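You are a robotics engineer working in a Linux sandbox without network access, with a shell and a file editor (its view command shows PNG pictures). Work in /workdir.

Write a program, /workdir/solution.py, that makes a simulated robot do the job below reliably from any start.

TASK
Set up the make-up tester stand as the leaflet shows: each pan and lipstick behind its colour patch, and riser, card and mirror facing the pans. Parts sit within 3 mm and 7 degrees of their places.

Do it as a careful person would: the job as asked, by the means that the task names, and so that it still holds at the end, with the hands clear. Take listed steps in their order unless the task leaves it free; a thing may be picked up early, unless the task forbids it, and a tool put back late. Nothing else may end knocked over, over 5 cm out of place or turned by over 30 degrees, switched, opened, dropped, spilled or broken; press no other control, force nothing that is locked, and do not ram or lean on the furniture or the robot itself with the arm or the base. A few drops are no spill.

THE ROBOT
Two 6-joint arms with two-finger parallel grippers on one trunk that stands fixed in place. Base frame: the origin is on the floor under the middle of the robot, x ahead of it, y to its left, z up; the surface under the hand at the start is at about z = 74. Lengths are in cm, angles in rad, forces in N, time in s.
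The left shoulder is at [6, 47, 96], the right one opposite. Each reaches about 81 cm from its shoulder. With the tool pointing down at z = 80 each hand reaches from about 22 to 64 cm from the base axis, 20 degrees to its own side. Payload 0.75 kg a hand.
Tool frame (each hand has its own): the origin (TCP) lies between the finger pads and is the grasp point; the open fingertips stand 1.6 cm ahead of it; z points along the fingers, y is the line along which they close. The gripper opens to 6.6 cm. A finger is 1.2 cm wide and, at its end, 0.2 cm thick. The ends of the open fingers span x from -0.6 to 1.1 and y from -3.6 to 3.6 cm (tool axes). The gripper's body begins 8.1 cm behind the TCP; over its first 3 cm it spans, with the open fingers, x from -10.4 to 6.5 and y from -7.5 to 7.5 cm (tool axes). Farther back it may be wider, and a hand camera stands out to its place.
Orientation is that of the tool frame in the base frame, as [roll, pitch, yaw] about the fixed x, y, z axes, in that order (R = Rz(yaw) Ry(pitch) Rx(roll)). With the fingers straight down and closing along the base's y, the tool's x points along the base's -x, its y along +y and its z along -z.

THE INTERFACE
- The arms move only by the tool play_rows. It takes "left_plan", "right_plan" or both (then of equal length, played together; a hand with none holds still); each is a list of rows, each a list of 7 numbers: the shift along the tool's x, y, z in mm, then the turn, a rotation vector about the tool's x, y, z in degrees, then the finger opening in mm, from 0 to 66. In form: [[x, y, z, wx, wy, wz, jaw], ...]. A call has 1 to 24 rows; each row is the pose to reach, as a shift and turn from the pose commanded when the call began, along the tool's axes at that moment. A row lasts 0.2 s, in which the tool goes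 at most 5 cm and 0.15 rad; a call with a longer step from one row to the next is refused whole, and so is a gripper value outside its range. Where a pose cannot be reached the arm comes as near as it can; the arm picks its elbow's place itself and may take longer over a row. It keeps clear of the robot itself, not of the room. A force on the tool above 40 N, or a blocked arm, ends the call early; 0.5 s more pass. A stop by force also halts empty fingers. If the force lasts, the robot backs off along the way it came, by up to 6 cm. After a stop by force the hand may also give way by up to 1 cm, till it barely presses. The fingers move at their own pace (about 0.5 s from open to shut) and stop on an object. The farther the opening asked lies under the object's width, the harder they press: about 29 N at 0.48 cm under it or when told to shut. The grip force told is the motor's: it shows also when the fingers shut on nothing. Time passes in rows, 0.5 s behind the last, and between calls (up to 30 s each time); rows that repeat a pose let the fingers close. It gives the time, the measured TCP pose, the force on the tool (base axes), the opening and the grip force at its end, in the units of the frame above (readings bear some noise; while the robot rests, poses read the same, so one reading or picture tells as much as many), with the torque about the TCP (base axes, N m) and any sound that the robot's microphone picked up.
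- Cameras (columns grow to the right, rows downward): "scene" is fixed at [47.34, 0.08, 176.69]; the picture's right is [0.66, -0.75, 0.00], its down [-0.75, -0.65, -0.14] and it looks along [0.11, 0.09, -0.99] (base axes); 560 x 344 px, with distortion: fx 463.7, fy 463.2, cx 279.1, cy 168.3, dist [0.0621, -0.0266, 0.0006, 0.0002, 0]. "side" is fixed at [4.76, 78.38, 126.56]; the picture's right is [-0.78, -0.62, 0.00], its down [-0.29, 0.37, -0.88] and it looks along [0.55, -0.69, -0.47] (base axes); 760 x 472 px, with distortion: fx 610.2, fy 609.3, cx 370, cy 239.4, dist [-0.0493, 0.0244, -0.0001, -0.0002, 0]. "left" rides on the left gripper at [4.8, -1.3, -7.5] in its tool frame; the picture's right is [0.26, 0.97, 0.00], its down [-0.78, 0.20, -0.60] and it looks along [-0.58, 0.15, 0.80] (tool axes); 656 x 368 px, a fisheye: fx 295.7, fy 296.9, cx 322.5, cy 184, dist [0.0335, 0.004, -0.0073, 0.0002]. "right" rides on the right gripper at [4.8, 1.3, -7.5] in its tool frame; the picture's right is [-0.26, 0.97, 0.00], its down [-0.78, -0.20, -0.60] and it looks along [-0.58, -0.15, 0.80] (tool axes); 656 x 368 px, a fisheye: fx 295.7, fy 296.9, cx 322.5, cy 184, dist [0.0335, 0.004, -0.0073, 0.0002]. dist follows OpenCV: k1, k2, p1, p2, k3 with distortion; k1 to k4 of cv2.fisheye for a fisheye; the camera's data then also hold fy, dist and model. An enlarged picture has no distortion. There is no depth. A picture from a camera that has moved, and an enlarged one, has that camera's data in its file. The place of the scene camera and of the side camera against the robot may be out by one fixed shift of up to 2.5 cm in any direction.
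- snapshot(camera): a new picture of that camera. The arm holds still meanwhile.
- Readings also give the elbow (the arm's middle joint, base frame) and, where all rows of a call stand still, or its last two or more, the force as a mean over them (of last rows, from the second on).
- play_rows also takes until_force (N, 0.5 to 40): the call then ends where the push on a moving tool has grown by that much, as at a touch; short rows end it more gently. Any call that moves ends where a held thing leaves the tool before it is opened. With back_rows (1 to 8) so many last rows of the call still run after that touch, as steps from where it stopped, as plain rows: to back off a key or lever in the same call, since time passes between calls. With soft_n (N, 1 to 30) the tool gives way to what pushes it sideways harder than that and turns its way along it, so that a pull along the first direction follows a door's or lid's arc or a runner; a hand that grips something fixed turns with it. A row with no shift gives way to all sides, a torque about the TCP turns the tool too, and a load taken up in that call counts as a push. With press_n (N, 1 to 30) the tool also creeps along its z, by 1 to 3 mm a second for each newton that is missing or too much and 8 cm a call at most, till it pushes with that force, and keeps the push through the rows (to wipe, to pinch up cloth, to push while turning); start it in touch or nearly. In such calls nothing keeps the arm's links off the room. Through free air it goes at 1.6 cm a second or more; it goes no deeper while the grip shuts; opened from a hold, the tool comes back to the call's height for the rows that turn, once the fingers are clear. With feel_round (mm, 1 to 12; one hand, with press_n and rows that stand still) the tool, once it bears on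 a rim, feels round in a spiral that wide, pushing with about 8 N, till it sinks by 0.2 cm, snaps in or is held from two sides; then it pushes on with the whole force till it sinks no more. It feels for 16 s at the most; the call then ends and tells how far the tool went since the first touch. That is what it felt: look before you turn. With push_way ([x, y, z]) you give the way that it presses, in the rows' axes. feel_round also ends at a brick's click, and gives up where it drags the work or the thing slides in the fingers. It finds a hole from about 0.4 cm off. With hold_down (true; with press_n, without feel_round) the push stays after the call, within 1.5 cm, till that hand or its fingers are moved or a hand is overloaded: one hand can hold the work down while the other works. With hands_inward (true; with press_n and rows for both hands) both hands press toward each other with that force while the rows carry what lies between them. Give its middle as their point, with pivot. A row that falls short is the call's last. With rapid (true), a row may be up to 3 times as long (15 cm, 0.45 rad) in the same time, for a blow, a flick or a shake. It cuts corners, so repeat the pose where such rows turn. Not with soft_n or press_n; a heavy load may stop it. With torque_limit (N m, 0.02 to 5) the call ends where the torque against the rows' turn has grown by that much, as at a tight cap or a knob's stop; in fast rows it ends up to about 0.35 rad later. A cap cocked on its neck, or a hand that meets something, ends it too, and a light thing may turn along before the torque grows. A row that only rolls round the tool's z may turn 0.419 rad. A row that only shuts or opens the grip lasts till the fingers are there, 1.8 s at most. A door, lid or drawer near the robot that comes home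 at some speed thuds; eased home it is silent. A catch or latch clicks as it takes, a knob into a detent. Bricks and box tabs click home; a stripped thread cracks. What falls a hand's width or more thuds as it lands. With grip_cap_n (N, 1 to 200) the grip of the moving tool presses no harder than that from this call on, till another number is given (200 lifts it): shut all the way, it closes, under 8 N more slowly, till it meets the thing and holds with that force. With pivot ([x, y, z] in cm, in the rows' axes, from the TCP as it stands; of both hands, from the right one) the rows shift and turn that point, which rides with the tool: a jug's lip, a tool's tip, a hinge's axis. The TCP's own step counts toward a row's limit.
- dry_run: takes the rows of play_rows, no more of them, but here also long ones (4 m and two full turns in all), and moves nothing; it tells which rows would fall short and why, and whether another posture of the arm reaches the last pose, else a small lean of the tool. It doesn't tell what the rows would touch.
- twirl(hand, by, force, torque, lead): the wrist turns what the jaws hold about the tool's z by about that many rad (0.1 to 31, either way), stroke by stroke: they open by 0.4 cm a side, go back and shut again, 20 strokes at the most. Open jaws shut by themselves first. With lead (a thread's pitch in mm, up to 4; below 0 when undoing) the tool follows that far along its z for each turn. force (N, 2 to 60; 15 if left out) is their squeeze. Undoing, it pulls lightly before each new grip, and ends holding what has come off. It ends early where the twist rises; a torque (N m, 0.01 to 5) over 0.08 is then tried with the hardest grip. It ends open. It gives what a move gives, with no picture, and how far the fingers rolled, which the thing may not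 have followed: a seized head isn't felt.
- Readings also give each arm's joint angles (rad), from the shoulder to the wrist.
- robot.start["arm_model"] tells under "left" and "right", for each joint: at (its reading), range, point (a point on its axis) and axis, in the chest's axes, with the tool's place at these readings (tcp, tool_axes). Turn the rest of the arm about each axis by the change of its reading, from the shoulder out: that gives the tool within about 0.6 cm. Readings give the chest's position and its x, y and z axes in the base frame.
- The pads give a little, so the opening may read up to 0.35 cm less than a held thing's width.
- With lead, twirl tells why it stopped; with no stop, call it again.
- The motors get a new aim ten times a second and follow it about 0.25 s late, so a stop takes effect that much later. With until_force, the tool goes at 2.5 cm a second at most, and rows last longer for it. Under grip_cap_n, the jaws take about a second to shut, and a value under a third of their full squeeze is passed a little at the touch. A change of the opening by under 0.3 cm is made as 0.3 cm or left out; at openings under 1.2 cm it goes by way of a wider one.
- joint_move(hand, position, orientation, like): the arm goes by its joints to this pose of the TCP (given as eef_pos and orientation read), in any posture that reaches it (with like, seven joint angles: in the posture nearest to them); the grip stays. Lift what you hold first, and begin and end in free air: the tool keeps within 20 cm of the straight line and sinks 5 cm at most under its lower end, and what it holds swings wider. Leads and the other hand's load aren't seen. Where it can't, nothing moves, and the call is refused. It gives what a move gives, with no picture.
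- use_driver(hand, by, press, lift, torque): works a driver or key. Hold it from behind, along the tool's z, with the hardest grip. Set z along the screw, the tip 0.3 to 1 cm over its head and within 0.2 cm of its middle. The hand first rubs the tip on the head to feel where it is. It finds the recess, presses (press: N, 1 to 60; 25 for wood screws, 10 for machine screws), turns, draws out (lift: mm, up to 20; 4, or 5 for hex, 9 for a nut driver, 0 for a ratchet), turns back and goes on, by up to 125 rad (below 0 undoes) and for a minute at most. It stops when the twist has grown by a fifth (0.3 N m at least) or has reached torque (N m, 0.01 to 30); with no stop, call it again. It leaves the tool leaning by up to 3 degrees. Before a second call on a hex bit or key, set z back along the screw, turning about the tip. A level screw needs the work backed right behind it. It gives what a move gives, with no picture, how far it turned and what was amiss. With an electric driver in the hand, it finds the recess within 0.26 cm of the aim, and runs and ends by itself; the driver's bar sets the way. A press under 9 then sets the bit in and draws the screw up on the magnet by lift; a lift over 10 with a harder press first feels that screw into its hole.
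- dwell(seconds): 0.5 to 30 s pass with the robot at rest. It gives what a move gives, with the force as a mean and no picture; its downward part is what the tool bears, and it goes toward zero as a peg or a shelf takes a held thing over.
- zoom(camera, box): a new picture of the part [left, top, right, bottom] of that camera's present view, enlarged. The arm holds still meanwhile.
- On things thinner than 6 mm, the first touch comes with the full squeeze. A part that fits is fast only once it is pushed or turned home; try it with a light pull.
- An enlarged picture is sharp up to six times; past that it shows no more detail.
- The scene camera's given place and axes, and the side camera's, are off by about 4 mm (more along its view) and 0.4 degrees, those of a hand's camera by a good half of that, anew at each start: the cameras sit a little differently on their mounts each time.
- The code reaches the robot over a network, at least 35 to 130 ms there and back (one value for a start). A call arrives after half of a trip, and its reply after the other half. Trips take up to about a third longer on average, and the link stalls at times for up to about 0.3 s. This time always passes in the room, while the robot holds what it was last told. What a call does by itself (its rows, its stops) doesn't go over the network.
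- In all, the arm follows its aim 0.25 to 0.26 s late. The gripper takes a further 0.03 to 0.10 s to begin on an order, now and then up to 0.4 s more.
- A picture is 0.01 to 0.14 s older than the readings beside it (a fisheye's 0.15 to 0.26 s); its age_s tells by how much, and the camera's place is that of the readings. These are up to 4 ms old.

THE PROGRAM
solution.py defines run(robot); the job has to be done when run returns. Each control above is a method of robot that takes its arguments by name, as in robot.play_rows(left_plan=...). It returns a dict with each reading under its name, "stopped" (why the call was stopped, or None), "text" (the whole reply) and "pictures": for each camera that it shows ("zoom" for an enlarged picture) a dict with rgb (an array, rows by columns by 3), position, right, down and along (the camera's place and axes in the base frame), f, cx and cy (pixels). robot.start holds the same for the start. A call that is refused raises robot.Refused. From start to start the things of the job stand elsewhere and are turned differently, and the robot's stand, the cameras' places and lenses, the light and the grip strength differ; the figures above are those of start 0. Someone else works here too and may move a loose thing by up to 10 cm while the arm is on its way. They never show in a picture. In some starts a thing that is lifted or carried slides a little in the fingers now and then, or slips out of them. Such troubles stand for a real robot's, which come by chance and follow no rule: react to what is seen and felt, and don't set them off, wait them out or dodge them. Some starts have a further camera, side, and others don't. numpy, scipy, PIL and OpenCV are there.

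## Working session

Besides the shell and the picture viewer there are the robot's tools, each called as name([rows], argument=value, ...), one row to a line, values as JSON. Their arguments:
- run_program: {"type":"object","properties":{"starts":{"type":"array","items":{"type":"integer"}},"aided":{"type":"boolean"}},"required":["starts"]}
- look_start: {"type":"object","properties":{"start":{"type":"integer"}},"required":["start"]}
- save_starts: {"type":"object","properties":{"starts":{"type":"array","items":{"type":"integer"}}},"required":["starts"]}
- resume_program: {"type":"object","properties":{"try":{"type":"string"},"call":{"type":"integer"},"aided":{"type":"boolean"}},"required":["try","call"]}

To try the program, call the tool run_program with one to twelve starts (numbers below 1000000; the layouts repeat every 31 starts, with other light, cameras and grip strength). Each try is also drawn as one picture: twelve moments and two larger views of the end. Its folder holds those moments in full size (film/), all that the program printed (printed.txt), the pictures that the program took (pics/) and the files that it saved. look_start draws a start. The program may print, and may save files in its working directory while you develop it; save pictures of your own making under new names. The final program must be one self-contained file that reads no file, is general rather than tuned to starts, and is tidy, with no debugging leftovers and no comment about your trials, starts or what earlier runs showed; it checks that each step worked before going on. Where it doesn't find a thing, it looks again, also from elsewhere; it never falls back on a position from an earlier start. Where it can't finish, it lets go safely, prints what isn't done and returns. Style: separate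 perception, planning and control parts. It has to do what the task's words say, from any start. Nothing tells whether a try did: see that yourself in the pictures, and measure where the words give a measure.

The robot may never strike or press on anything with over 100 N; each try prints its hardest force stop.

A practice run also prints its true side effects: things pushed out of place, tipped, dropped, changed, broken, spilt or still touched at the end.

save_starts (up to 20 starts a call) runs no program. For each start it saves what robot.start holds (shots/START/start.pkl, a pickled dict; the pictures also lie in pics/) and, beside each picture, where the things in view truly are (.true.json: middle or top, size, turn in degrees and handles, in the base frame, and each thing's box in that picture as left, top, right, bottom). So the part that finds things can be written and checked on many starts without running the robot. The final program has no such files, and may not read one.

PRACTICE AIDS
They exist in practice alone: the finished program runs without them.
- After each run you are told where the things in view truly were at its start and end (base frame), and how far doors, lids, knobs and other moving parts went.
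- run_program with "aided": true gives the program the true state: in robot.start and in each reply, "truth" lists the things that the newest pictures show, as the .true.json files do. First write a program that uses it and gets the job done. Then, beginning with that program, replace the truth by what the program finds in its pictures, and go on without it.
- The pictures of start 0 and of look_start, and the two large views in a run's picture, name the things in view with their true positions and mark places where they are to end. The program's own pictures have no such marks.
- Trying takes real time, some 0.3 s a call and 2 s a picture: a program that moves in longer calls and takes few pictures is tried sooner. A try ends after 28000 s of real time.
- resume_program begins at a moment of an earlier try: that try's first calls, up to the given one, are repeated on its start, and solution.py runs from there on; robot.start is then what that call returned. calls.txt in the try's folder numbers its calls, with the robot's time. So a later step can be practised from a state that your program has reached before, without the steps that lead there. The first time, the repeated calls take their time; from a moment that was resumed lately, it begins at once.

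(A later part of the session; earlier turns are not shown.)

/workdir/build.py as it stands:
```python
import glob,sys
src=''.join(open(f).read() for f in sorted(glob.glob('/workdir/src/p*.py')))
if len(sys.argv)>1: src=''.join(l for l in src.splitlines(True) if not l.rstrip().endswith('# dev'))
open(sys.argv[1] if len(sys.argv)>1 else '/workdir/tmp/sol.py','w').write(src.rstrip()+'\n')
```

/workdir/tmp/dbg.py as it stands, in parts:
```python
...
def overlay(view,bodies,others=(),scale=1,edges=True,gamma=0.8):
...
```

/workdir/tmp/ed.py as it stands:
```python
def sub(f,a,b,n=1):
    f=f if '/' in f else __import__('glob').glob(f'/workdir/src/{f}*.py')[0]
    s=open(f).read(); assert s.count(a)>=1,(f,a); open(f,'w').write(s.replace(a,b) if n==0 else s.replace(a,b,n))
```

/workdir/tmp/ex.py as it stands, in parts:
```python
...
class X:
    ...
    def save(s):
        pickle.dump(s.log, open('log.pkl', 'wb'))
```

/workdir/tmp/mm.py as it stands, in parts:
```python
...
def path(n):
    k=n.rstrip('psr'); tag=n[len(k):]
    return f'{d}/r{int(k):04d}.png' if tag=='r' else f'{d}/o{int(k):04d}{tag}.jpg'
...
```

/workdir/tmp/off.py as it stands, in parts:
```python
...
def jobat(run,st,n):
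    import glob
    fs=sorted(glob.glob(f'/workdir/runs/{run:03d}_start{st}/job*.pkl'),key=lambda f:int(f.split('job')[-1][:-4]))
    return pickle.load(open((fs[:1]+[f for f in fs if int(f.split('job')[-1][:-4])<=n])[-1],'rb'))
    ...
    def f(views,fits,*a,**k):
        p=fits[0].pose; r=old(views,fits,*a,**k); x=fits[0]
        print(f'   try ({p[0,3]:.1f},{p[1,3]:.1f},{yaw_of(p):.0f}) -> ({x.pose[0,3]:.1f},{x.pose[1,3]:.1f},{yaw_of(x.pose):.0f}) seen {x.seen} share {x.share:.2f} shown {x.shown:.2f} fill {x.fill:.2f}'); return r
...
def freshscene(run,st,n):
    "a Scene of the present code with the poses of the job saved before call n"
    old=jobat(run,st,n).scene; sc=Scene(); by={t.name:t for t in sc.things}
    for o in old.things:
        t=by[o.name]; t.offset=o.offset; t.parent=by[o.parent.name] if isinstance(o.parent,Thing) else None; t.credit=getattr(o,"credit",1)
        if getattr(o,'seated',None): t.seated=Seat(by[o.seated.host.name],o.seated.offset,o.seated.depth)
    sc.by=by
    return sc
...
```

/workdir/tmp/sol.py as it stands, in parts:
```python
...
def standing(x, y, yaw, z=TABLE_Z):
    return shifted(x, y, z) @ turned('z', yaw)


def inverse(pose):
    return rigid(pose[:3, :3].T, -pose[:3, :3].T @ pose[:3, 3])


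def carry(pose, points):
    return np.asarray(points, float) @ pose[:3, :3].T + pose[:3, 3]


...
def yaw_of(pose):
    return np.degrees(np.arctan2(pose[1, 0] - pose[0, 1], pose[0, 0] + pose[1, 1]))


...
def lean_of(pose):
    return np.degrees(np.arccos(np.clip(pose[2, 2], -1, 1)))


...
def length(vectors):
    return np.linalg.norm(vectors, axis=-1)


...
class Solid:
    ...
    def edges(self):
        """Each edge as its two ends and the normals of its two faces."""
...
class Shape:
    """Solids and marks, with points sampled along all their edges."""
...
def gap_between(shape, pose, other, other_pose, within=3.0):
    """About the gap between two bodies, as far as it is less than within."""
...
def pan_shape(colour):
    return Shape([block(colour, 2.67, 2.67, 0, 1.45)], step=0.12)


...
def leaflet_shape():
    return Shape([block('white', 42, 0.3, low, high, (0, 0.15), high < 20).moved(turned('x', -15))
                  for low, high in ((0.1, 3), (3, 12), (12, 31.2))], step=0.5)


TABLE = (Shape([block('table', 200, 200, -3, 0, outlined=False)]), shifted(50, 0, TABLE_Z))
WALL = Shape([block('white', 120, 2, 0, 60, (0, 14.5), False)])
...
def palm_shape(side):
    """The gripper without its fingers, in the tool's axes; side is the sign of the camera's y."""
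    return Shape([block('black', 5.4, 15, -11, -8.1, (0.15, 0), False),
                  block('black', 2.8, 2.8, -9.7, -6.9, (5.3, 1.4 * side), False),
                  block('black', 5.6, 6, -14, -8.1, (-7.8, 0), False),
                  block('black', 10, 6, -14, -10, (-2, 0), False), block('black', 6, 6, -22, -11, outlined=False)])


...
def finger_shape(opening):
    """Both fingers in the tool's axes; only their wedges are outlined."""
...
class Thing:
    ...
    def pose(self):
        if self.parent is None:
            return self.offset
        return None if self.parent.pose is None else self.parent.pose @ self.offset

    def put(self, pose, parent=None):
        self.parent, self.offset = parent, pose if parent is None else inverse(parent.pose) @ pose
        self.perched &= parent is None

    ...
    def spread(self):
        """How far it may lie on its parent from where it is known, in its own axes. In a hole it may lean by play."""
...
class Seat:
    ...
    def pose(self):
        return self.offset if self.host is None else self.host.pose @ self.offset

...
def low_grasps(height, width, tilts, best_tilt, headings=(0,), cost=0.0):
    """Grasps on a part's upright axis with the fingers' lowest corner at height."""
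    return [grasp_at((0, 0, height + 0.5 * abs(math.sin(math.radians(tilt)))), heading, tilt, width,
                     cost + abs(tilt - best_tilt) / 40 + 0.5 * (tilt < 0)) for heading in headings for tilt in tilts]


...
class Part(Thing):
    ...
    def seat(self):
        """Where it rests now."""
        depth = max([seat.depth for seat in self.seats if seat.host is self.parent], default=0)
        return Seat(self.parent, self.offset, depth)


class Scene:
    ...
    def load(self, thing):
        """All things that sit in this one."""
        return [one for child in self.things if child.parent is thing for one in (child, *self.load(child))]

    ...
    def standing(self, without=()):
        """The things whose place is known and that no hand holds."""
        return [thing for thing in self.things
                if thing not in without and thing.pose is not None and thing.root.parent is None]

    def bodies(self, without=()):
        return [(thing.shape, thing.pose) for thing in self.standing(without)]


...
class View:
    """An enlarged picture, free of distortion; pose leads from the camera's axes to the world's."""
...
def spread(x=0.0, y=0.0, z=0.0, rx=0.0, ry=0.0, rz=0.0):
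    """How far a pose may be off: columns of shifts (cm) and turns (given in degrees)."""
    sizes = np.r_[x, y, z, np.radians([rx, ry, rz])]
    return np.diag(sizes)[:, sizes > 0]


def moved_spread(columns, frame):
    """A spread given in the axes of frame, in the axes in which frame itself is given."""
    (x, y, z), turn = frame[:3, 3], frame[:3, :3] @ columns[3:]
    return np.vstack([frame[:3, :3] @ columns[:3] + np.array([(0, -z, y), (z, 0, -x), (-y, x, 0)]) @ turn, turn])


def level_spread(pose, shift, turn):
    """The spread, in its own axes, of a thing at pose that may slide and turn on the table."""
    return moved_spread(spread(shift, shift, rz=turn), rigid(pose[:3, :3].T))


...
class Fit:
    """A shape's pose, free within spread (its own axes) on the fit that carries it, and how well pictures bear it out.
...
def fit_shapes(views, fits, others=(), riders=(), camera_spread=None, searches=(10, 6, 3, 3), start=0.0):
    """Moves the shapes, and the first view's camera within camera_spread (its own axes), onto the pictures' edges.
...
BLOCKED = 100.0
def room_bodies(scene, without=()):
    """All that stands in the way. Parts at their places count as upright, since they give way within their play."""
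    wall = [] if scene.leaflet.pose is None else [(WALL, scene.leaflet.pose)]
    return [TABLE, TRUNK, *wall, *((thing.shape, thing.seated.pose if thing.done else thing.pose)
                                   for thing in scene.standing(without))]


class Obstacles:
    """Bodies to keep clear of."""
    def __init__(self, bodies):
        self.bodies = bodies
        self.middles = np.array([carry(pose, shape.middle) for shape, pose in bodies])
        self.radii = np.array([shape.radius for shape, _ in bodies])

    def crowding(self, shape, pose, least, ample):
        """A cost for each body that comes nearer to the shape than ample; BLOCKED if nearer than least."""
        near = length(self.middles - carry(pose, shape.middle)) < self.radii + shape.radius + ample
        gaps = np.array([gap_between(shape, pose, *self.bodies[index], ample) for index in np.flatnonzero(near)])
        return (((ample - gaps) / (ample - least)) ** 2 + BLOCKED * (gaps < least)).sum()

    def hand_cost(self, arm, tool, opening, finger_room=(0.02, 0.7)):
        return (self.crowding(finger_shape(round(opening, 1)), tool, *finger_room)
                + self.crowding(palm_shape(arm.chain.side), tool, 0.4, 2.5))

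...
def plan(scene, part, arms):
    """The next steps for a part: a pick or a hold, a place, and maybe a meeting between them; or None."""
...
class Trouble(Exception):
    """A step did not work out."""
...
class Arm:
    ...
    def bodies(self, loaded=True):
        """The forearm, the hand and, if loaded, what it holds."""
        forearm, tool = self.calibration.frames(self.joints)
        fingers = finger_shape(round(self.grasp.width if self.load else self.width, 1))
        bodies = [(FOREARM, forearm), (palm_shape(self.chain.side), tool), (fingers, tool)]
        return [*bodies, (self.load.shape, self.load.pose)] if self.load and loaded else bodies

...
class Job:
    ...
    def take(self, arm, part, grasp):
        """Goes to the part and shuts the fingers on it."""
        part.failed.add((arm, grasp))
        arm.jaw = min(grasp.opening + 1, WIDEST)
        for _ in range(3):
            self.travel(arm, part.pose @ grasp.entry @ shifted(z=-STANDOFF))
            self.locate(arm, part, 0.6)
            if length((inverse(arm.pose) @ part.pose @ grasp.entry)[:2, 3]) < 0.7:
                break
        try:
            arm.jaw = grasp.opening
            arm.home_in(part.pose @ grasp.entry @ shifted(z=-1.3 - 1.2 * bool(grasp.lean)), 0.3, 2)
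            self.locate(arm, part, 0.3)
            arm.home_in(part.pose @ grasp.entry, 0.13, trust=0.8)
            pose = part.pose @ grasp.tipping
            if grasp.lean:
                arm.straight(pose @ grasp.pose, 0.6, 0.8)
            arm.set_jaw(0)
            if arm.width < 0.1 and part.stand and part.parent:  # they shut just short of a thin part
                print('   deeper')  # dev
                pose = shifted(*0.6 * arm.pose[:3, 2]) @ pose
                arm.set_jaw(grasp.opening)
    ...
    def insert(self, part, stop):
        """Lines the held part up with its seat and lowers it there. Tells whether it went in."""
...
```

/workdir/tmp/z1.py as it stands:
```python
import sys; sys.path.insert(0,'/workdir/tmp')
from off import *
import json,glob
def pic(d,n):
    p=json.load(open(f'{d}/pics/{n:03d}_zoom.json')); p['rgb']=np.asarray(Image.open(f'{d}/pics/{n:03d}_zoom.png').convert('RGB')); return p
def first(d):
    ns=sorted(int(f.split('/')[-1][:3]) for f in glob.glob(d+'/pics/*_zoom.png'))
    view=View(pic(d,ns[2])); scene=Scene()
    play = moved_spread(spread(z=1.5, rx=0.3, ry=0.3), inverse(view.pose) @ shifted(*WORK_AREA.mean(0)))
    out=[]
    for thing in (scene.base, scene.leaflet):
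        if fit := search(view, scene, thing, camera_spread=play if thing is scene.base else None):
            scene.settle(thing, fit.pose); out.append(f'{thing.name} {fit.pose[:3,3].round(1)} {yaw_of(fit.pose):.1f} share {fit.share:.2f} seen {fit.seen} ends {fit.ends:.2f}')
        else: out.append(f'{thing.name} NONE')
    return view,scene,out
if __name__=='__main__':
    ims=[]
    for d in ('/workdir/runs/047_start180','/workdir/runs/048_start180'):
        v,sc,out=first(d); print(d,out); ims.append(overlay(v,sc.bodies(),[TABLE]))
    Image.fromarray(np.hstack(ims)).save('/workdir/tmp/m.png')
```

View /workdir/tmp/m.png

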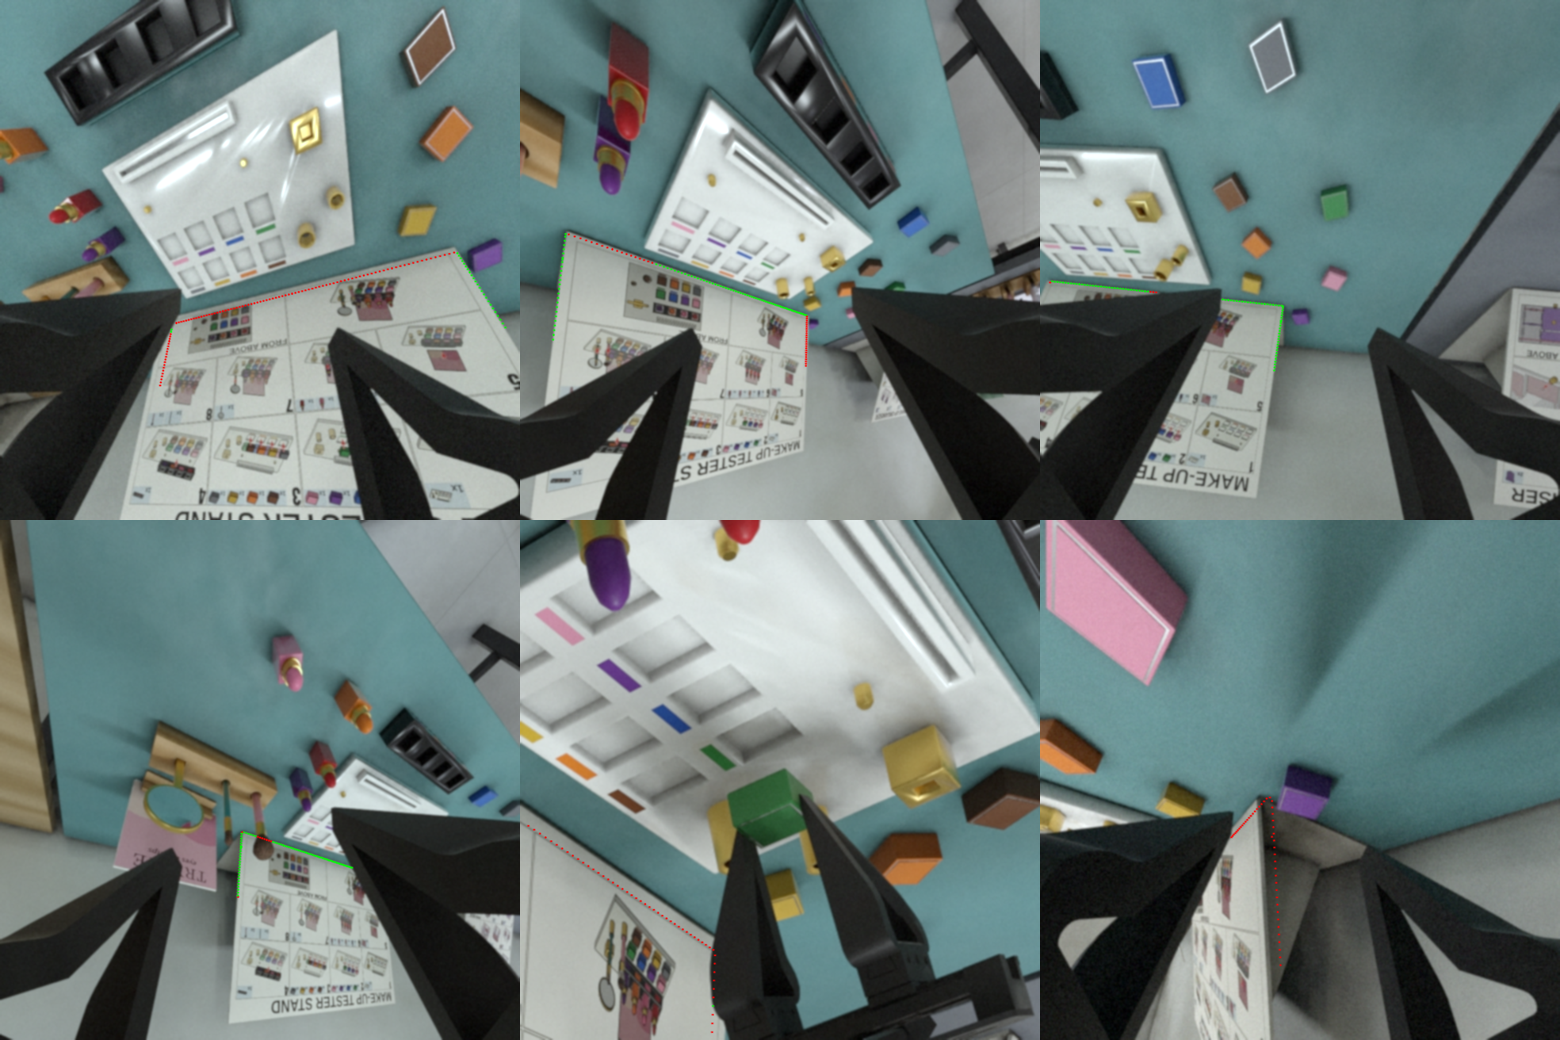

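```bash
cd /workdir && cat > tmp/z3.py <<'EOF'
from z1 import *
d='/workdir/runs/047_start180'
job=jobat(48,180,9999); arm=job.arms[0]
true={'purple':(63.7,39.2,-74),'gold':(57.0,31.1,-104),'pink':(54.6,43.6,-108)}
ims=[]
for n in (98,105,100,108):
    v=View(pic(d,n)); pans=[Fit(pan_shape(c),standing(*p)) for c,p in true.items()]
    L=standing(61.4,15.1,-92.3); leaf=Fit(leaflet_shape(),L,level_spread(L,1.0,0.3))
    riders=[(finger_shape(5.7 if n in (98,105) else 4.7),inverse(arm.mount))]
    fit_shapes([v],pans+[leaf],[TABLE],riders,moved_spread(spread(1,1,1,3,3,3),inverse(arm.mount)),searches=(60,40,22,12,6,3,3))
    tool=v.pose@inverse(arm.mount); P=pans[0].pose
    print(n,[round(f.share,2) for f in pans+[leaf]],'leaflet',leaf.pose[:3,3].round(2),round(yaw_of(leaf.pose),1),'tool',tool[:3,3].round(1),'tilt',round(180-lean_of(tool),1))
    ims.append(overlay(v,[(f.shape,f.pose) for f in pans+[leaf]],[TABLE]))
    if n==98: LP=leaf.pose
for tilt in (20,25,30,35,40):
    g=low_grasps(0.62,2.67,[tilt],15)[0]; T=standing(63.7,39.2,16)@g.pose
    print(tilt,'fingers',round(gap_between(finger_shape(4.7),T,leaflet_shape(),LP,6),2),'palm',[round(gap_between(Shape([s]),T,leaflet_shape(),LP,6),2) for s in palm_shape(-1).solids], 'wall',round(gap_between(palm_shape(-1),T,WALL,LP,9),2))
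Image.fromarray(np.hstack(ims)).save('/workdir/tmp/m.png')
EOF
cd tmp && python3 z3.py
```

```text
98 [np.float64(0.97), np.float64(0.91), np.float64(0.99), np.float64(0.6)] leaflet [61.25 14.95 74.  ] -92.2 tool [60.1 37.9 81.5] tilt 29.0
105 [np.float64(1.0), np.float64(0.76), np.float64(0.98), np.float64(0.75)] leaflet [62.12 14.75 74.  ] -92.1 tool [59.8 38.3 81.1] tilt 34.4
100 [np.float64(0.79), np.float64(0.53), np.float64(0.39), np.float64(0.94)] leaflet [61.8  14.74 74.  ] -92.4 tool [62.4 38.8 78.1] tilt 30.6
108 [np.float64(0.81), np.float64(1.0), np.float64(0.0), np.float64(0.93)] leaflet [62.04 14.72 74.  ] -92.2 tool [62.3 38.7 77.7] tilt 35.7
20 fingers -0.55 palm [np.float64(-0.11), np.float64(4.07), np.float64(0.73), np.float64(0.69), np.float64(1.58)] wall 4.42
25 fingers -0.43 palm [np.float64(0.46), np.float64(4.3), np.float64(0.63), np.float64(0.74), np.float64(2.38)] wall 5.52
30 fingers -0.44 palm [np.float64(1.23), 6, np.float64(0.65), np.float64(0.89), np.float64(3.07)] wall 6.66
35 fingers -0.44 palm [np.float64(1.97), 6, np.float64(0.69), np.float64(1.36), np.float64(3.68)] wall 7.83
40 fingers -0.43 palm [np.float64(2.66), 6, np.float64(0.7), np.float64(2.21), np.float64(4.15)] wall 9
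```

View /workdir/tmp/m.png

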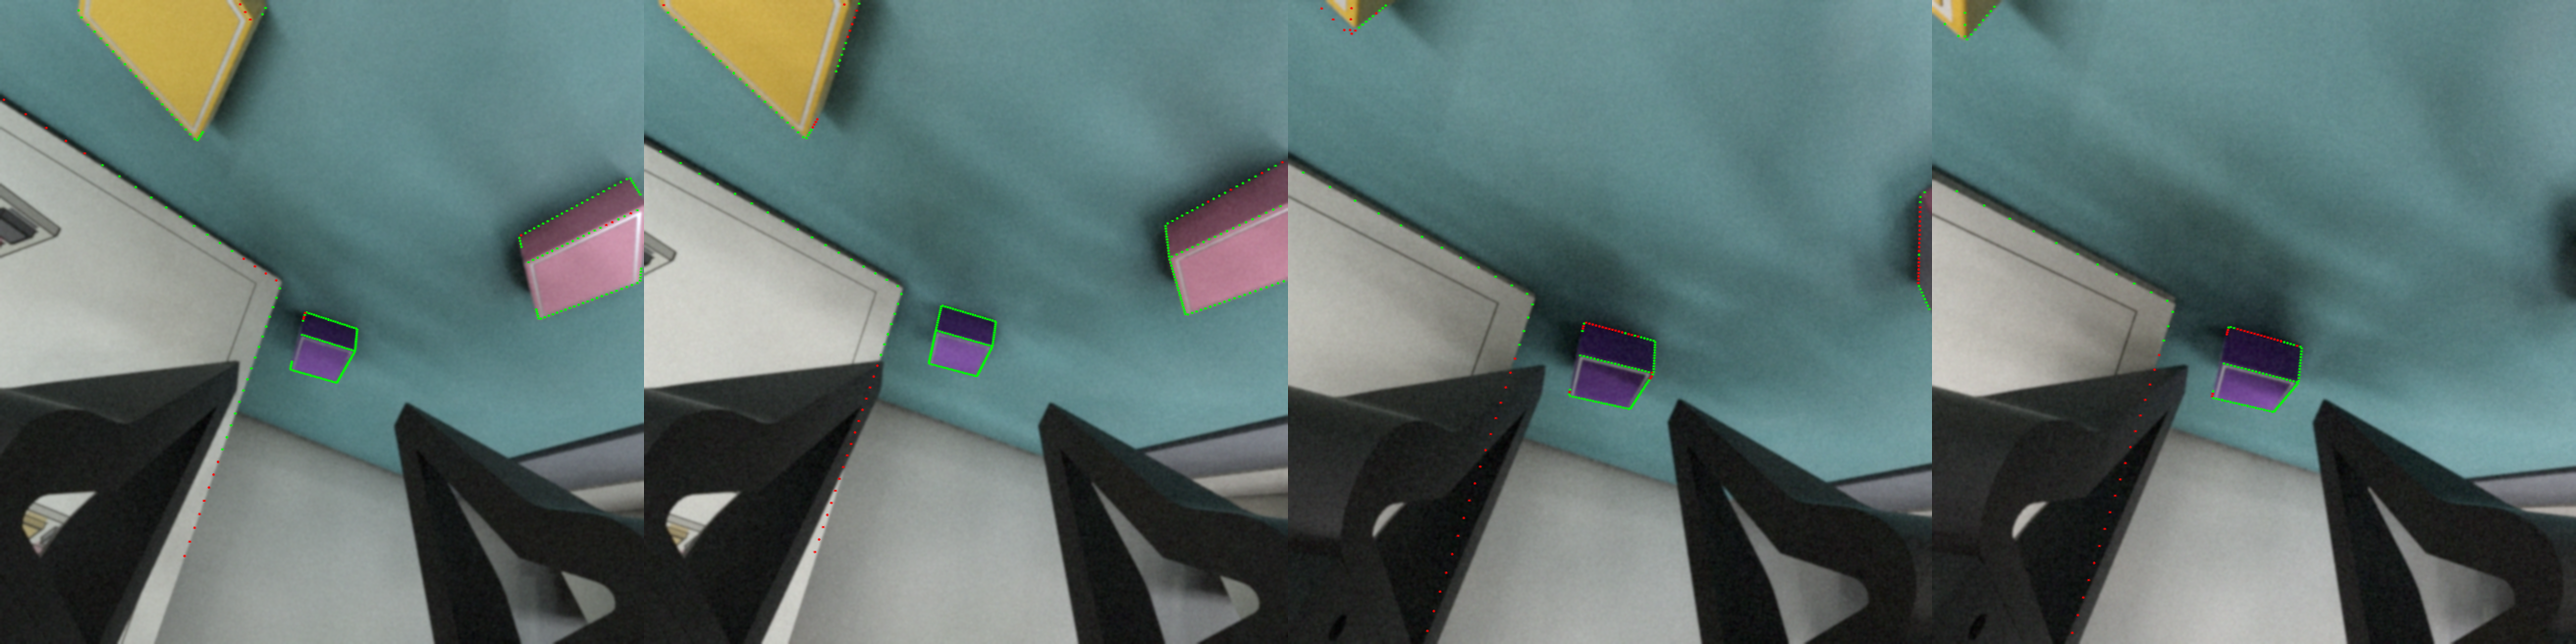

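```bash
cd /workdir && grep -n "^class Shape" -A16 src/p10_geometry.py; grep -n "^def gap_between" -A14 src/p10_geometry.py; python3 - <<'EOF'
from PIL import Image,ImageDraw,ImageOps
import glob
fs=sorted(glob.glob('runs/047_start178/pics/*_zoom.png'))
print(len(fs))
fs=fs[3:8]+fs[72:103]
W=260; m=Image.new('RGB',(W*6,W*6))
for i,f in enumerate(fs[:36]):
    im=ImageOps.autocontrast(Image.open(f).convert('RGB'),cutoff=0.3,preserve_tone=True); im.thumbnail((W,W)); ImageDraw.Draw(im).text((4,4),f[-12:-9],fill='yellow'); m.paste(im,(i%6*W,i//6*W))
m.save('tmp/m.png')
EOF
```

```text
138:class Shape:
139-    """Solids and marks, with points sampled along all their edges."""
140-
141-    def __init__(self, solids, marks=(), step=0.25):
142-        self.solids, self.marks = list(solids), list(marks)
143-        rows = []
144-        for solid in self.solids:
145-            if solid.outlined:
146-                rows += [(*edge, solid.colour, None) for edge in solid.edges()]
147-        for mark in self.marks:
148-            for start, end in zip(mark.points, np.roll(mark.points, -1, axis=0)):
149-                outward = unit(np.cross(end - start, mark.normal))
150-                rows.append((start, end, mark.normal, outward, mark.colour, mark.ground))
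151-        samples = []
152-        for start, end, first, second, colour, ground in rows:
153-            count = max(1, round(length(end - start) / step))
154-            for share in (np.arange(count) + 0.5) / count:
211:def gap_between(shape, pose, other, other_pose, within=3.0):
212-    """About the gap between two bodies, as far as it is less than within."""
213-    relative = inverse(other_pose) @ pose
214-    middle = carry(relative, shape.middle[None])
215-    if length(middle[0] - other.middle) > shape.radius + other.radius + within \
216-            or other.distance(middle) > shape.radius + within:
217-        return within
218-    gap = min(within, other.distance(carry(relative, shape.probes)))
219-    if gap < other.radius:
220-        gap = min(gap, shape.distance(carry(inverse(relative), other.probes)))
221-    return gap
222-
223-
194
```

View /workdir/tmp/m.png

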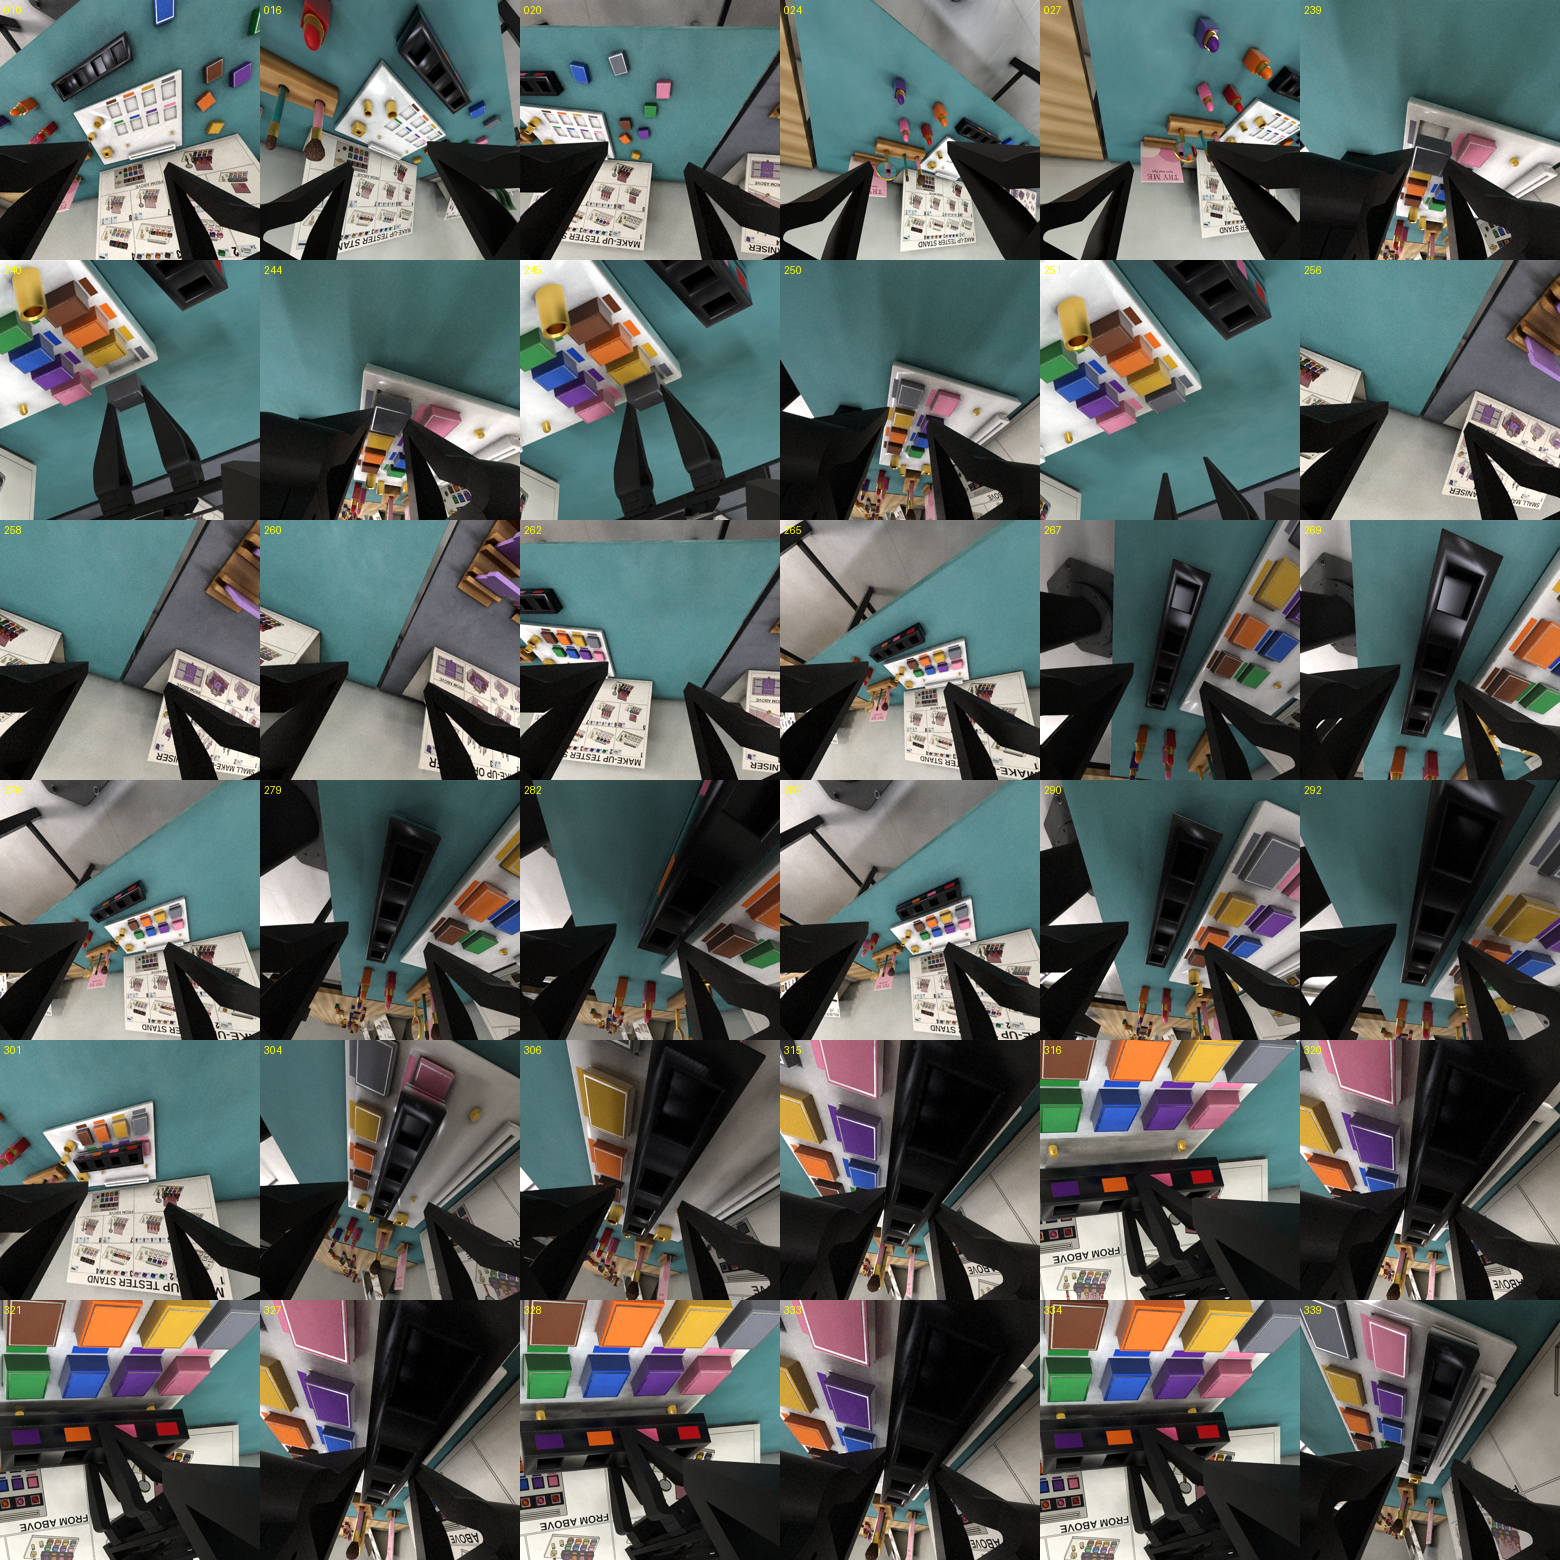

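```bash
cd /workdir && cat > tmp/e.py <<'EOF'
from ed import *
sub('p10','''    """Solids and marks, with points sampled along all their edges."""

    def __init__(self, solids, marks=(), step=0.25):
        self.solids, self.marks = list(solids), list(marks)
''','''    """Solids and marks, with points sampled along all their edges. margin is extra room to leave round them."""

    def __init__(self, solids, marks=(), step=0.25, margin=0.0):
        self.solids, self.marks, self.margin = list(solids), list(marks), margin
''')
sub('p20','''(3, 12), (12, 31.2))], step=0.5)''','''(3, 12), (12, 31.2))], step=0.5, margin=0.9)''')
sub('p50','''        self.radii = np.array([shape.radius for shape, _ in bodies])
''','''        self.radii, self.margins = np.array([(shape.radius, shape.margin) for shape, _ in bodies]).T
''')
sub('p50','''        """A cost for each body that comes nearer to the shape than ample; BLOCKED if nearer than least."""
        near = length(self.middles - carry(pose, shape.middle)) < self.radii + shape.radius + ample
        gaps = np.array([gap_between(shape, pose, *self.bodies[index], ample) for index in np.flatnonzero(near)])
        return (((ample - gaps) / (ample - least)) ** 2 + BLOCKED * (gaps < least)).sum()
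''','''        """A cost for each body that is nearer to the shape than ample and its margin; BLOCKED if nearer than least."""
        wanted = ample + self.margins
        near = np.flatnonzero(length(self.middles - carry(pose, shape.middle)) < self.radii + shape.radius + wanted)
        gaps = np.array([gap_between(shape, pose, *self.bodies[index], wanted[index]) for index in near])
        return (((wanted[near] - gaps) / (ample - least)) ** 2 + BLOCKED * (gaps < least)).sum()
''')
EOF
(cd tmp && python3 e.py) && python3 build.py && cat > tmp/z4.py <<'EOF'
import sys; sys.path.insert(0,'/workdir/tmp')
from off import *
import glob,multiprocessing as mp
def desc(s,sc):
    if not s: return 'none',9
    L=sc.leaflet; out=[]; worst=9
    for x in s[:2]:
        g=min(gap_between(finger_shape(round(x.opening,1)),x.tools[0],L.shape,L.pose,4),gap_between(palm_shape(x.arm.chain.side),x.tools[0],L.shape,L.pose,4)); worst=min(worst,g)
        out.append(f'{x.arm.name[0]}{round(180-lean_of(x.tools[0]))}/{round(yaw_of(x.tools[0]))}{"" if x.seat.host or x is s[0] else "T"} g{g:.1f} c{x.cost:.1f}')
    return ' '.join(out)+(' pass' if len(s)>2 else ''),worst
def one(d):
    run=int(d.split('/')[-1][:3]); st=int(d.split('start')[-1]); res=[]; seen=set()
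    for f in sorted(glob.glob(d+'/job*.pkl'),key=lambda f:int(f.split('job')[-1][:-4])):
        n=int(f.split('job')[-1][:-4]); job=jobat(run,st,n); sc=freshscene(run,st,n)
        sc.trodden={sc.by[k.name]:v for k,v in job.scene.trodden.items()}
        part=next((p for p in sc.parts if not p.done),None)
        if part is None or part.pose is None or part.name in seen or any(a.load for a in job.arms): continue
        seen.add(part.name)
        if part is not sc.card and part.name!='mirror' and 'lip' not in part.name and part is not sc.riser and gap_between(part.shape,part.pose,sc.leaflet.shape,sc.leaflet.pose,12)>=12: continue
        r=[]
        for m in (0,0.9):
            sc.leaflet.shape.margin=m; r.append(desc(plan(sc,part,job.arms),sc))
            if r[0][1]>3.4: r.append(r[0]); break
        res.append((st,part.name,*r))
    return res
if __name__=='__main__':
    ds=sorted(glob.glob('/workdir/runs/048_*')+glob.glob('/workdir/runs/042_*')+glob.glob('/workdir/runs/039_*'))
    with mp.Pool(2) as P: R=sum(P.map(one,ds,1),[])
    print(len(R))
    strip=lambda s:[w for w in s.split() if w[0] not in 'c']
    for st,name,a,b in R:
        if strip(a[0])!=strip(b[0]) or min(a[1],b[1])<1.2: print(st,name,'|',a[0],'->',b[0])
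EOF
time timeout 560 python3 tmp/z4.py
```

```text
288
132 purple pan | l15/61 g2.5 c0.0 l15/-96 g4.0 c0.8 -> l20/61 g2.9 c0.2 l20/-96 g4.0 c0.8
132 card | r46/48 g4.0 c0.4 l45/99 g2.6 c1.7 pass -> r46/48 g4.0 c0.4 l31/106 g3.3 c1.9 pass
133 gold pan | l25/6 g2.2 c0.0 l25/-91 g4.0 c0.8 -> l30/6 g3.2 c0.0 l30/-91 g4.0 c0.8
134 purple pan | l15/-28 g2.9 c0.0 l15/-91 g4.0 c0.7 -> l15/62 g4.0 c0.1 l15/-91 g4.0 c0.7
134 gold pan | l15/14 g2.8 c0.0 l15/-91 g4.0 c0.7 -> l15/-76 g3.8 c0.0 l15/-91 g4.0 c0.7
135 orange pan | l15/-98 g3.4 c0.0 l15/-101 g4.0 c0.7 -> l15/82 g4.0 c0.0 l15/-101 g4.0 c0.7
135 card | r29/170 g4.0 c0.0 l30/79 g1.7 c0.2 pass -> r29/170 g4.0 c0.0 l15/101 g3.3 c0.8 pass
136 green pan | l15/113 g2.5 c0.0 l15/-97 g4.0 c0.7 -> l15/-67 g4.0 c0.0 l15/-97 g4.0 c0.7
136 orange pan | l15/-37 g2.6 c0.0 l15/83 g4.0 c0.7 -> l15/53 g3.4 c0.0 l15/83 g4.0 c0.7
136 gold pan | l25/-14 g1.2 c0.7 l25/-97 g4.0 c0.8 -> l30/-14 g2.2 c1.0 l30/-97 g4.0 c0.8
136 card | r44/-116 g4.0 c0.0 l30/-97 g1.2 c0.4 pass -> r44/-116 g4.0 c0.0 l15/105 g2.8 c0.8 pass
137 purple pan | l40/-88 g1.1 c0.1 l40/-93 g4.0 c0.7 -> l30/2 g2.8 c0.9 l30/-93 g4.0 c0.7
137 gold pan | l15/-89 g1.9 c0.1 l15/87 g4.0 c0.7 -> l20/1 g3.0 c0.1 l20/-93 g4.0 c0.7
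137 card | r47/-99 g4.0 c0.2 l15/87 g1.4 c0.3 pass -> r33/-113 g4.0 c0.1 l15/109 g2.6 c0.9 pass
138 orange pan | l15/-13 g3.3 c0.0 l15/-93 g4.0 c0.7 -> l15/77 g4.0 c0.0 l15/-93 g4.0 c0.7
138 gold pan | l20/-18 g0.9 c0.7 l20/-93 g4.0 c0.7 -> l30/72 g1.4 c1.5 l30/-93 g4.0 c0.8
138 card | r44/58 g4.0 c0.0 l30/87 g2.6 c0.0 pass -> r44/-122 g4.0 c0.0 l15/87 g3.4 c0.0 pass
139 gold pan | l15/-4 g2.4 c0.0 l15/-85 g4.0 c0.7 -> l20/-4 g3.3 c0.0 l20/-85 g4.0 c0.7
140 purple pan | l20/-62 g2.2 c0.1 l20/-88 g4.0 c0.8 -> l25/-62 g2.2 c0.1 l25/-88 g4.0 c0.8
140 card | r44/-127 g4.0 c0.1 l45/92 g1.6 c0.4 pass -> r44/-127 g4.0 c0.1 l30/104 g3.1 c1.0 pass
141 purple pan | l15/-20 g2.2 c0.0 l15/-91 g4.0 c0.7 -> l20/-20 g3.1 c0.0 l20/-91 g4.0 c0.7
141 gold pan | l25/-10 g1.9 c0.1 l25/-91 g4.0 c0.8 -> l30/-10 g2.8 c0.1 l30/-91 g4.0 c0.8
142 card | r31/115 g4.0 c0.3 l60/93 g1.5 c0.2 pass -> r31/115 g4.0 c0.3 l45/93 g2.2 c0.3 pass
142 mirror | r61/-79 g4.0 c0.0 r60/-87 g2.1 c0.8 -> r56/12 g4.0 c0.0 r56/3 g4.0 c1.6
143 purple pan | l15/-4 g2.1 c0.1 l15/-86 g4.0 c0.7 -> l15/-94 g4.0 c0.2 l15/-86 g4.0 c0.7
144 purple pan | l15/74 g2.1 c0.1 l15/-87 g4.0 c0.7 -> l20/-16 g2.8 c0.1 l20/-87 g4.0 c0.7
144 gold pan | l25/-7 g1.4 c0.3 l25/-87 g4.0 c0.8 -> l30/-7 g2.3 c0.3 l30/-87 g4.0 c0.8
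144 card | r43/-6 g4.0 c0.5 l30/104 g2.1 c0.8 pass -> r43/174 g4.0 c0.6 l30/104 g2.2 c1.1 pass
145 orange pan | l15/5 g3.0 c0.0 l15/-94 g4.0 c0.7 -> l15/-85 g3.5 c0.0 l15/-94 g4.0 c0.7
146 purple pan | l35/28 g0.8 c0.0 l35/-88 g4.0 c0.7 -> l40/-62 g3.5 c0.4 l40/-88 g4.0 c0.8
146 card | r33/123 g4.0 c0.3 l45/100 g1.7 c1.0 pass -> r33/123 g4.0 c0.5 l30/104 g2.3 c1.3 pass
147 gold pan | l25/-21 g1.7 c0.2 l25/-93 g4.0 c0.8 -> l30/-21 g2.4 c0.2 l30/-93 g4.0 c0.8
147 card | r34/24 g4.0 c0.1 l45/94 g1.7 c1.3 pass -> r34/-156 g4.0 c0.3 l31/109 g3.3 c1.6 pass
148 purple pan | l20/33 g1.1 c0.2 l20/-89 g4.0 c0.7 -> l40/-57 g2.8 c0.1 l40/-89 g4.0 c0.7
148 gold pan | l15/-9 g1.9 c0.1 l15/91 g4.0 c0.7 -> l20/-9 g3.0 c0.1 l20/-89 g4.0 c0.7
149 orange pan | l20/42 g4.0 c0.0 l20/-89 g1.8 c1.2 -> l20/42 g4.0 c0.0 l20/1 g3.2 c1.2
150 purple pan | l25/15 g1.5 c0.3 l25/-94 g4.0 c0.7 -> l30/15 g2.3 c0.3 l30/-94 g4.0 c0.7
150 riser | l10/-83 g4.0 c0.0 l10/-94 g2.9 c0.3 -> l10/97 g4.0 c0.0 l10/86 g3.0 c0.4
151 gold pan | l20/-39 g2.2 c0.0 l20/-89 g4.0 c0.7 -> l25/-39 g3.0 c0.1 l25/91 g4.0 c0.8
152 purple pan | l25/-12 g2.1 c0.0 l25/-95 g4.0 c0.7 -> l30/-12 g2.9 c0.2 l30/-95 g4.0 c0.7
152 card | r44/-175 g4.0 c0.4 l45/-88 g1.6 c1.2 pass -> r44/-175 g4.0 c0.4 l31/107 g3.1 c1.5 pass
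153 riser | l20/-78 g4.0 c0.0 l20/-90 g2.5 c0.8 -> l15/-78 g4.0 c0.0 l15/-90 g2.6 c1.1
153 card | r58/60 g4.0 c0.1 l45/-83 g1.8 c1.0 pass -> r58/60 g4.0 c0.1 l31/112 g3.4 c1.6 pass
154 purple pan | l15/-3 g2.7 c0.0 l15/-89 g4.0 c0.8 -> l20/-3 g3.5 c0.0 l20/-89 g4.0 c0.7
154 gold pan | l15/15 g2.6 c0.0 l15/-89 g4.0 c0.7 -> l15/-75 g4.0 c0.0 l15/-89 g4.0 c0.7
155 purple pan | l30/-16 g1.6 c0.4 l30/-92 g4.0 c0.7 -> l35/-16 g2.2 c0.8 l35/-92 g4.0 c0.7
155 gold pan | l20/-5 g1.9 c0.1 l20/-92 g4.0 c0.7 -> l25/-5 g3.2 c0.1 l25/-92 g4.0 c0.8
155 card | r59/87 g4.0 c0.5 l45/-92 g2.0 c0.2 pass -> r59/87 g4.0 c0.5 l30/99 g3.6 c0.8 pass
real	5m13.020s
user	9m56.629s
sys	0m3.266s
```

```bash
cd /workdir && cat > tmp/e.py <<'EOF'
from ed import *
sub('p20','''step=0.5, margin=0.9)''','''step=0.5, margin=1.0)''')
sub('p50','''        """A cost for each body that is nearer to the shape than ample and its margin; BLOCKED if nearer than least."""
        wanted = ample + self.margins
        near = np.flatnonzero(length(self.middles - carry(pose, shape.middle)) < self.radii + shape.radius + wanted)
        gaps = np.array([gap_between(shape, pose, *self.bodies[index], wanted[index]) for index in near])
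        return (((wanted[near] - gaps) / (ample - least)) ** 2 + BLOCKED * (gaps < least)).sum()
''','''        """A cost for each body that comes nearer to the shape than ample; BLOCKED if nearer than least.

        It rises steeply where least cuts into a body's margin.
        """
        reach = np.maximum(ample, least + self.margins)
        near = np.flatnonzero(length(self.middles - carry(pose, shape.middle)) < self.radii + shape.radius + reach)
        gaps = np.array([gap_between(shape, pose, *self.bodies[index], reach[index]) for index in near])
        cuts = np.maximum(least + self.margins[near] - gaps, 0)
        return ((np.maximum(ample - gaps, 0) / (ample - least)) ** 2 + 5 * cuts + BLOCKED * (gaps < least)).sum()
''')
sub('p70','''            if length((inverse(arm.pose) @ part.pose @ grasp.entry)[:2, 3]) < 0.7:
                break
        try:
''','''            if length((inverse(arm.pose) @ part.pose @ grasp.entry)[:2, 3]) < 0.7:
                break
        around = Obstacles(room_bodies(self.scene, [part, *self.scene.load(part)]))
        if around.hand_cost(arm, part.pose @ grasp.entry, grasp.opening, (-0.2, 0.7)) >= BLOCKED:
            raise Trouble(f'there is no room for the hand at the {part.name}')
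        try:
''')
EOF
(cd tmp && python3 e.py) && python3 build.py && sed -i 's/for m in (0,0.9)/for m in (0,1.0)/; s/>3.4:/>1.6:/' tmp/z4.py && cat > tmp/z5.py <<'EOF'
from z4 import *
job=jobat(48,180,66); 
for dx,dy in ((0,0),(0.5,-0.5),(1.0,-0.4),(0.6,-1.0),(1.0,-1.0)):
    sc=freshscene(48,180,66); sc.trodden={sc.by[k.name]:v for k,v in job.scene.trodden.items()}
    sc.leaflet.put(standing(61.6+dx,15.1+dy,-92.3)); r=[]
    for m in (0,1.0):
        sc.leaflet.shape.margin=m; r.append(desc(plan(sc,sc.by['purple pan'],job.arms),sc)[0])
    print(dx,dy,r)
EOF
cd tmp && python3 z5.py; cd ..; time timeout 560 python3 tmp/z4.py
```

```text
0 0 ['l40/-74 g1.1 c0.8 l40/-90 g4.0 c0.9', 'l40/-74 g1.1 c2.6 l40/-90 g4.0 c0.9']
0.5 -0.5 ['l40/-74 g1.6 c0.5 l40/-90 g4.0 c0.9', 'l40/-74 g1.6 c0.5 l40/-90 g4.0 c0.9']
1.0 -0.4 ['l40/-74 g1.6 c0.5 l40/-90 g4.0 c0.9', 'l40/-74 g1.6 c0.5 l40/-90 g4.0 c0.9']
0.6 -1.0 ['l40/-74 g2.0 c0.3 l40/-90 g4.0 c0.9', 'l40/-74 g2.0 c0.3 l40/-90 g4.0 c0.9']
1.0 -1.0 ['l40/-74 g2.1 c0.3 l40/-90 g4.0 c0.9', 'l40/-74 g2.1 c0.3 l40/-90 g4.0 c0.9']
288
136 gold pan | l25/-14 g1.2 c0.7 l25/-97 g4.0 c0.8 -> l30/-14 g2.2 c0.8 l30/-97 g4.0 c0.8
136 card | r44/-116 g4.0 c0.0 l30/-97 g1.2 c0.4 pass -> r44/64 g4.0 c0.0 l30/94 g2.1 c0.8 pass
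137 purple pan | l40/-88 g1.1 c0.1 l40/-93 g4.0 c0.7 -> l40/-88 g1.1 c0.1 l40/-93 g4.0 c0.7
138 gold pan | l20/-18 g0.9 c0.7 l20/-93 g4.0 c0.7 -> l30/72 g1.4 c0.6 l30/-93 g4.0 c0.8
146 purple pan | l35/28 g0.8 c0.0 l35/-88 g4.0 c0.7 -> l40/28 g1.1 c0.0 l40/-88 g4.0 c0.8
148 purple pan | l20/33 g1.1 c0.2 l20/-89 g4.0 c0.7 -> l20/33 g1.1 c0.2 l20/-89 g4.0 c0.7
real	4m43.667s
user	8m59.754s
sys	0m3.498s
```

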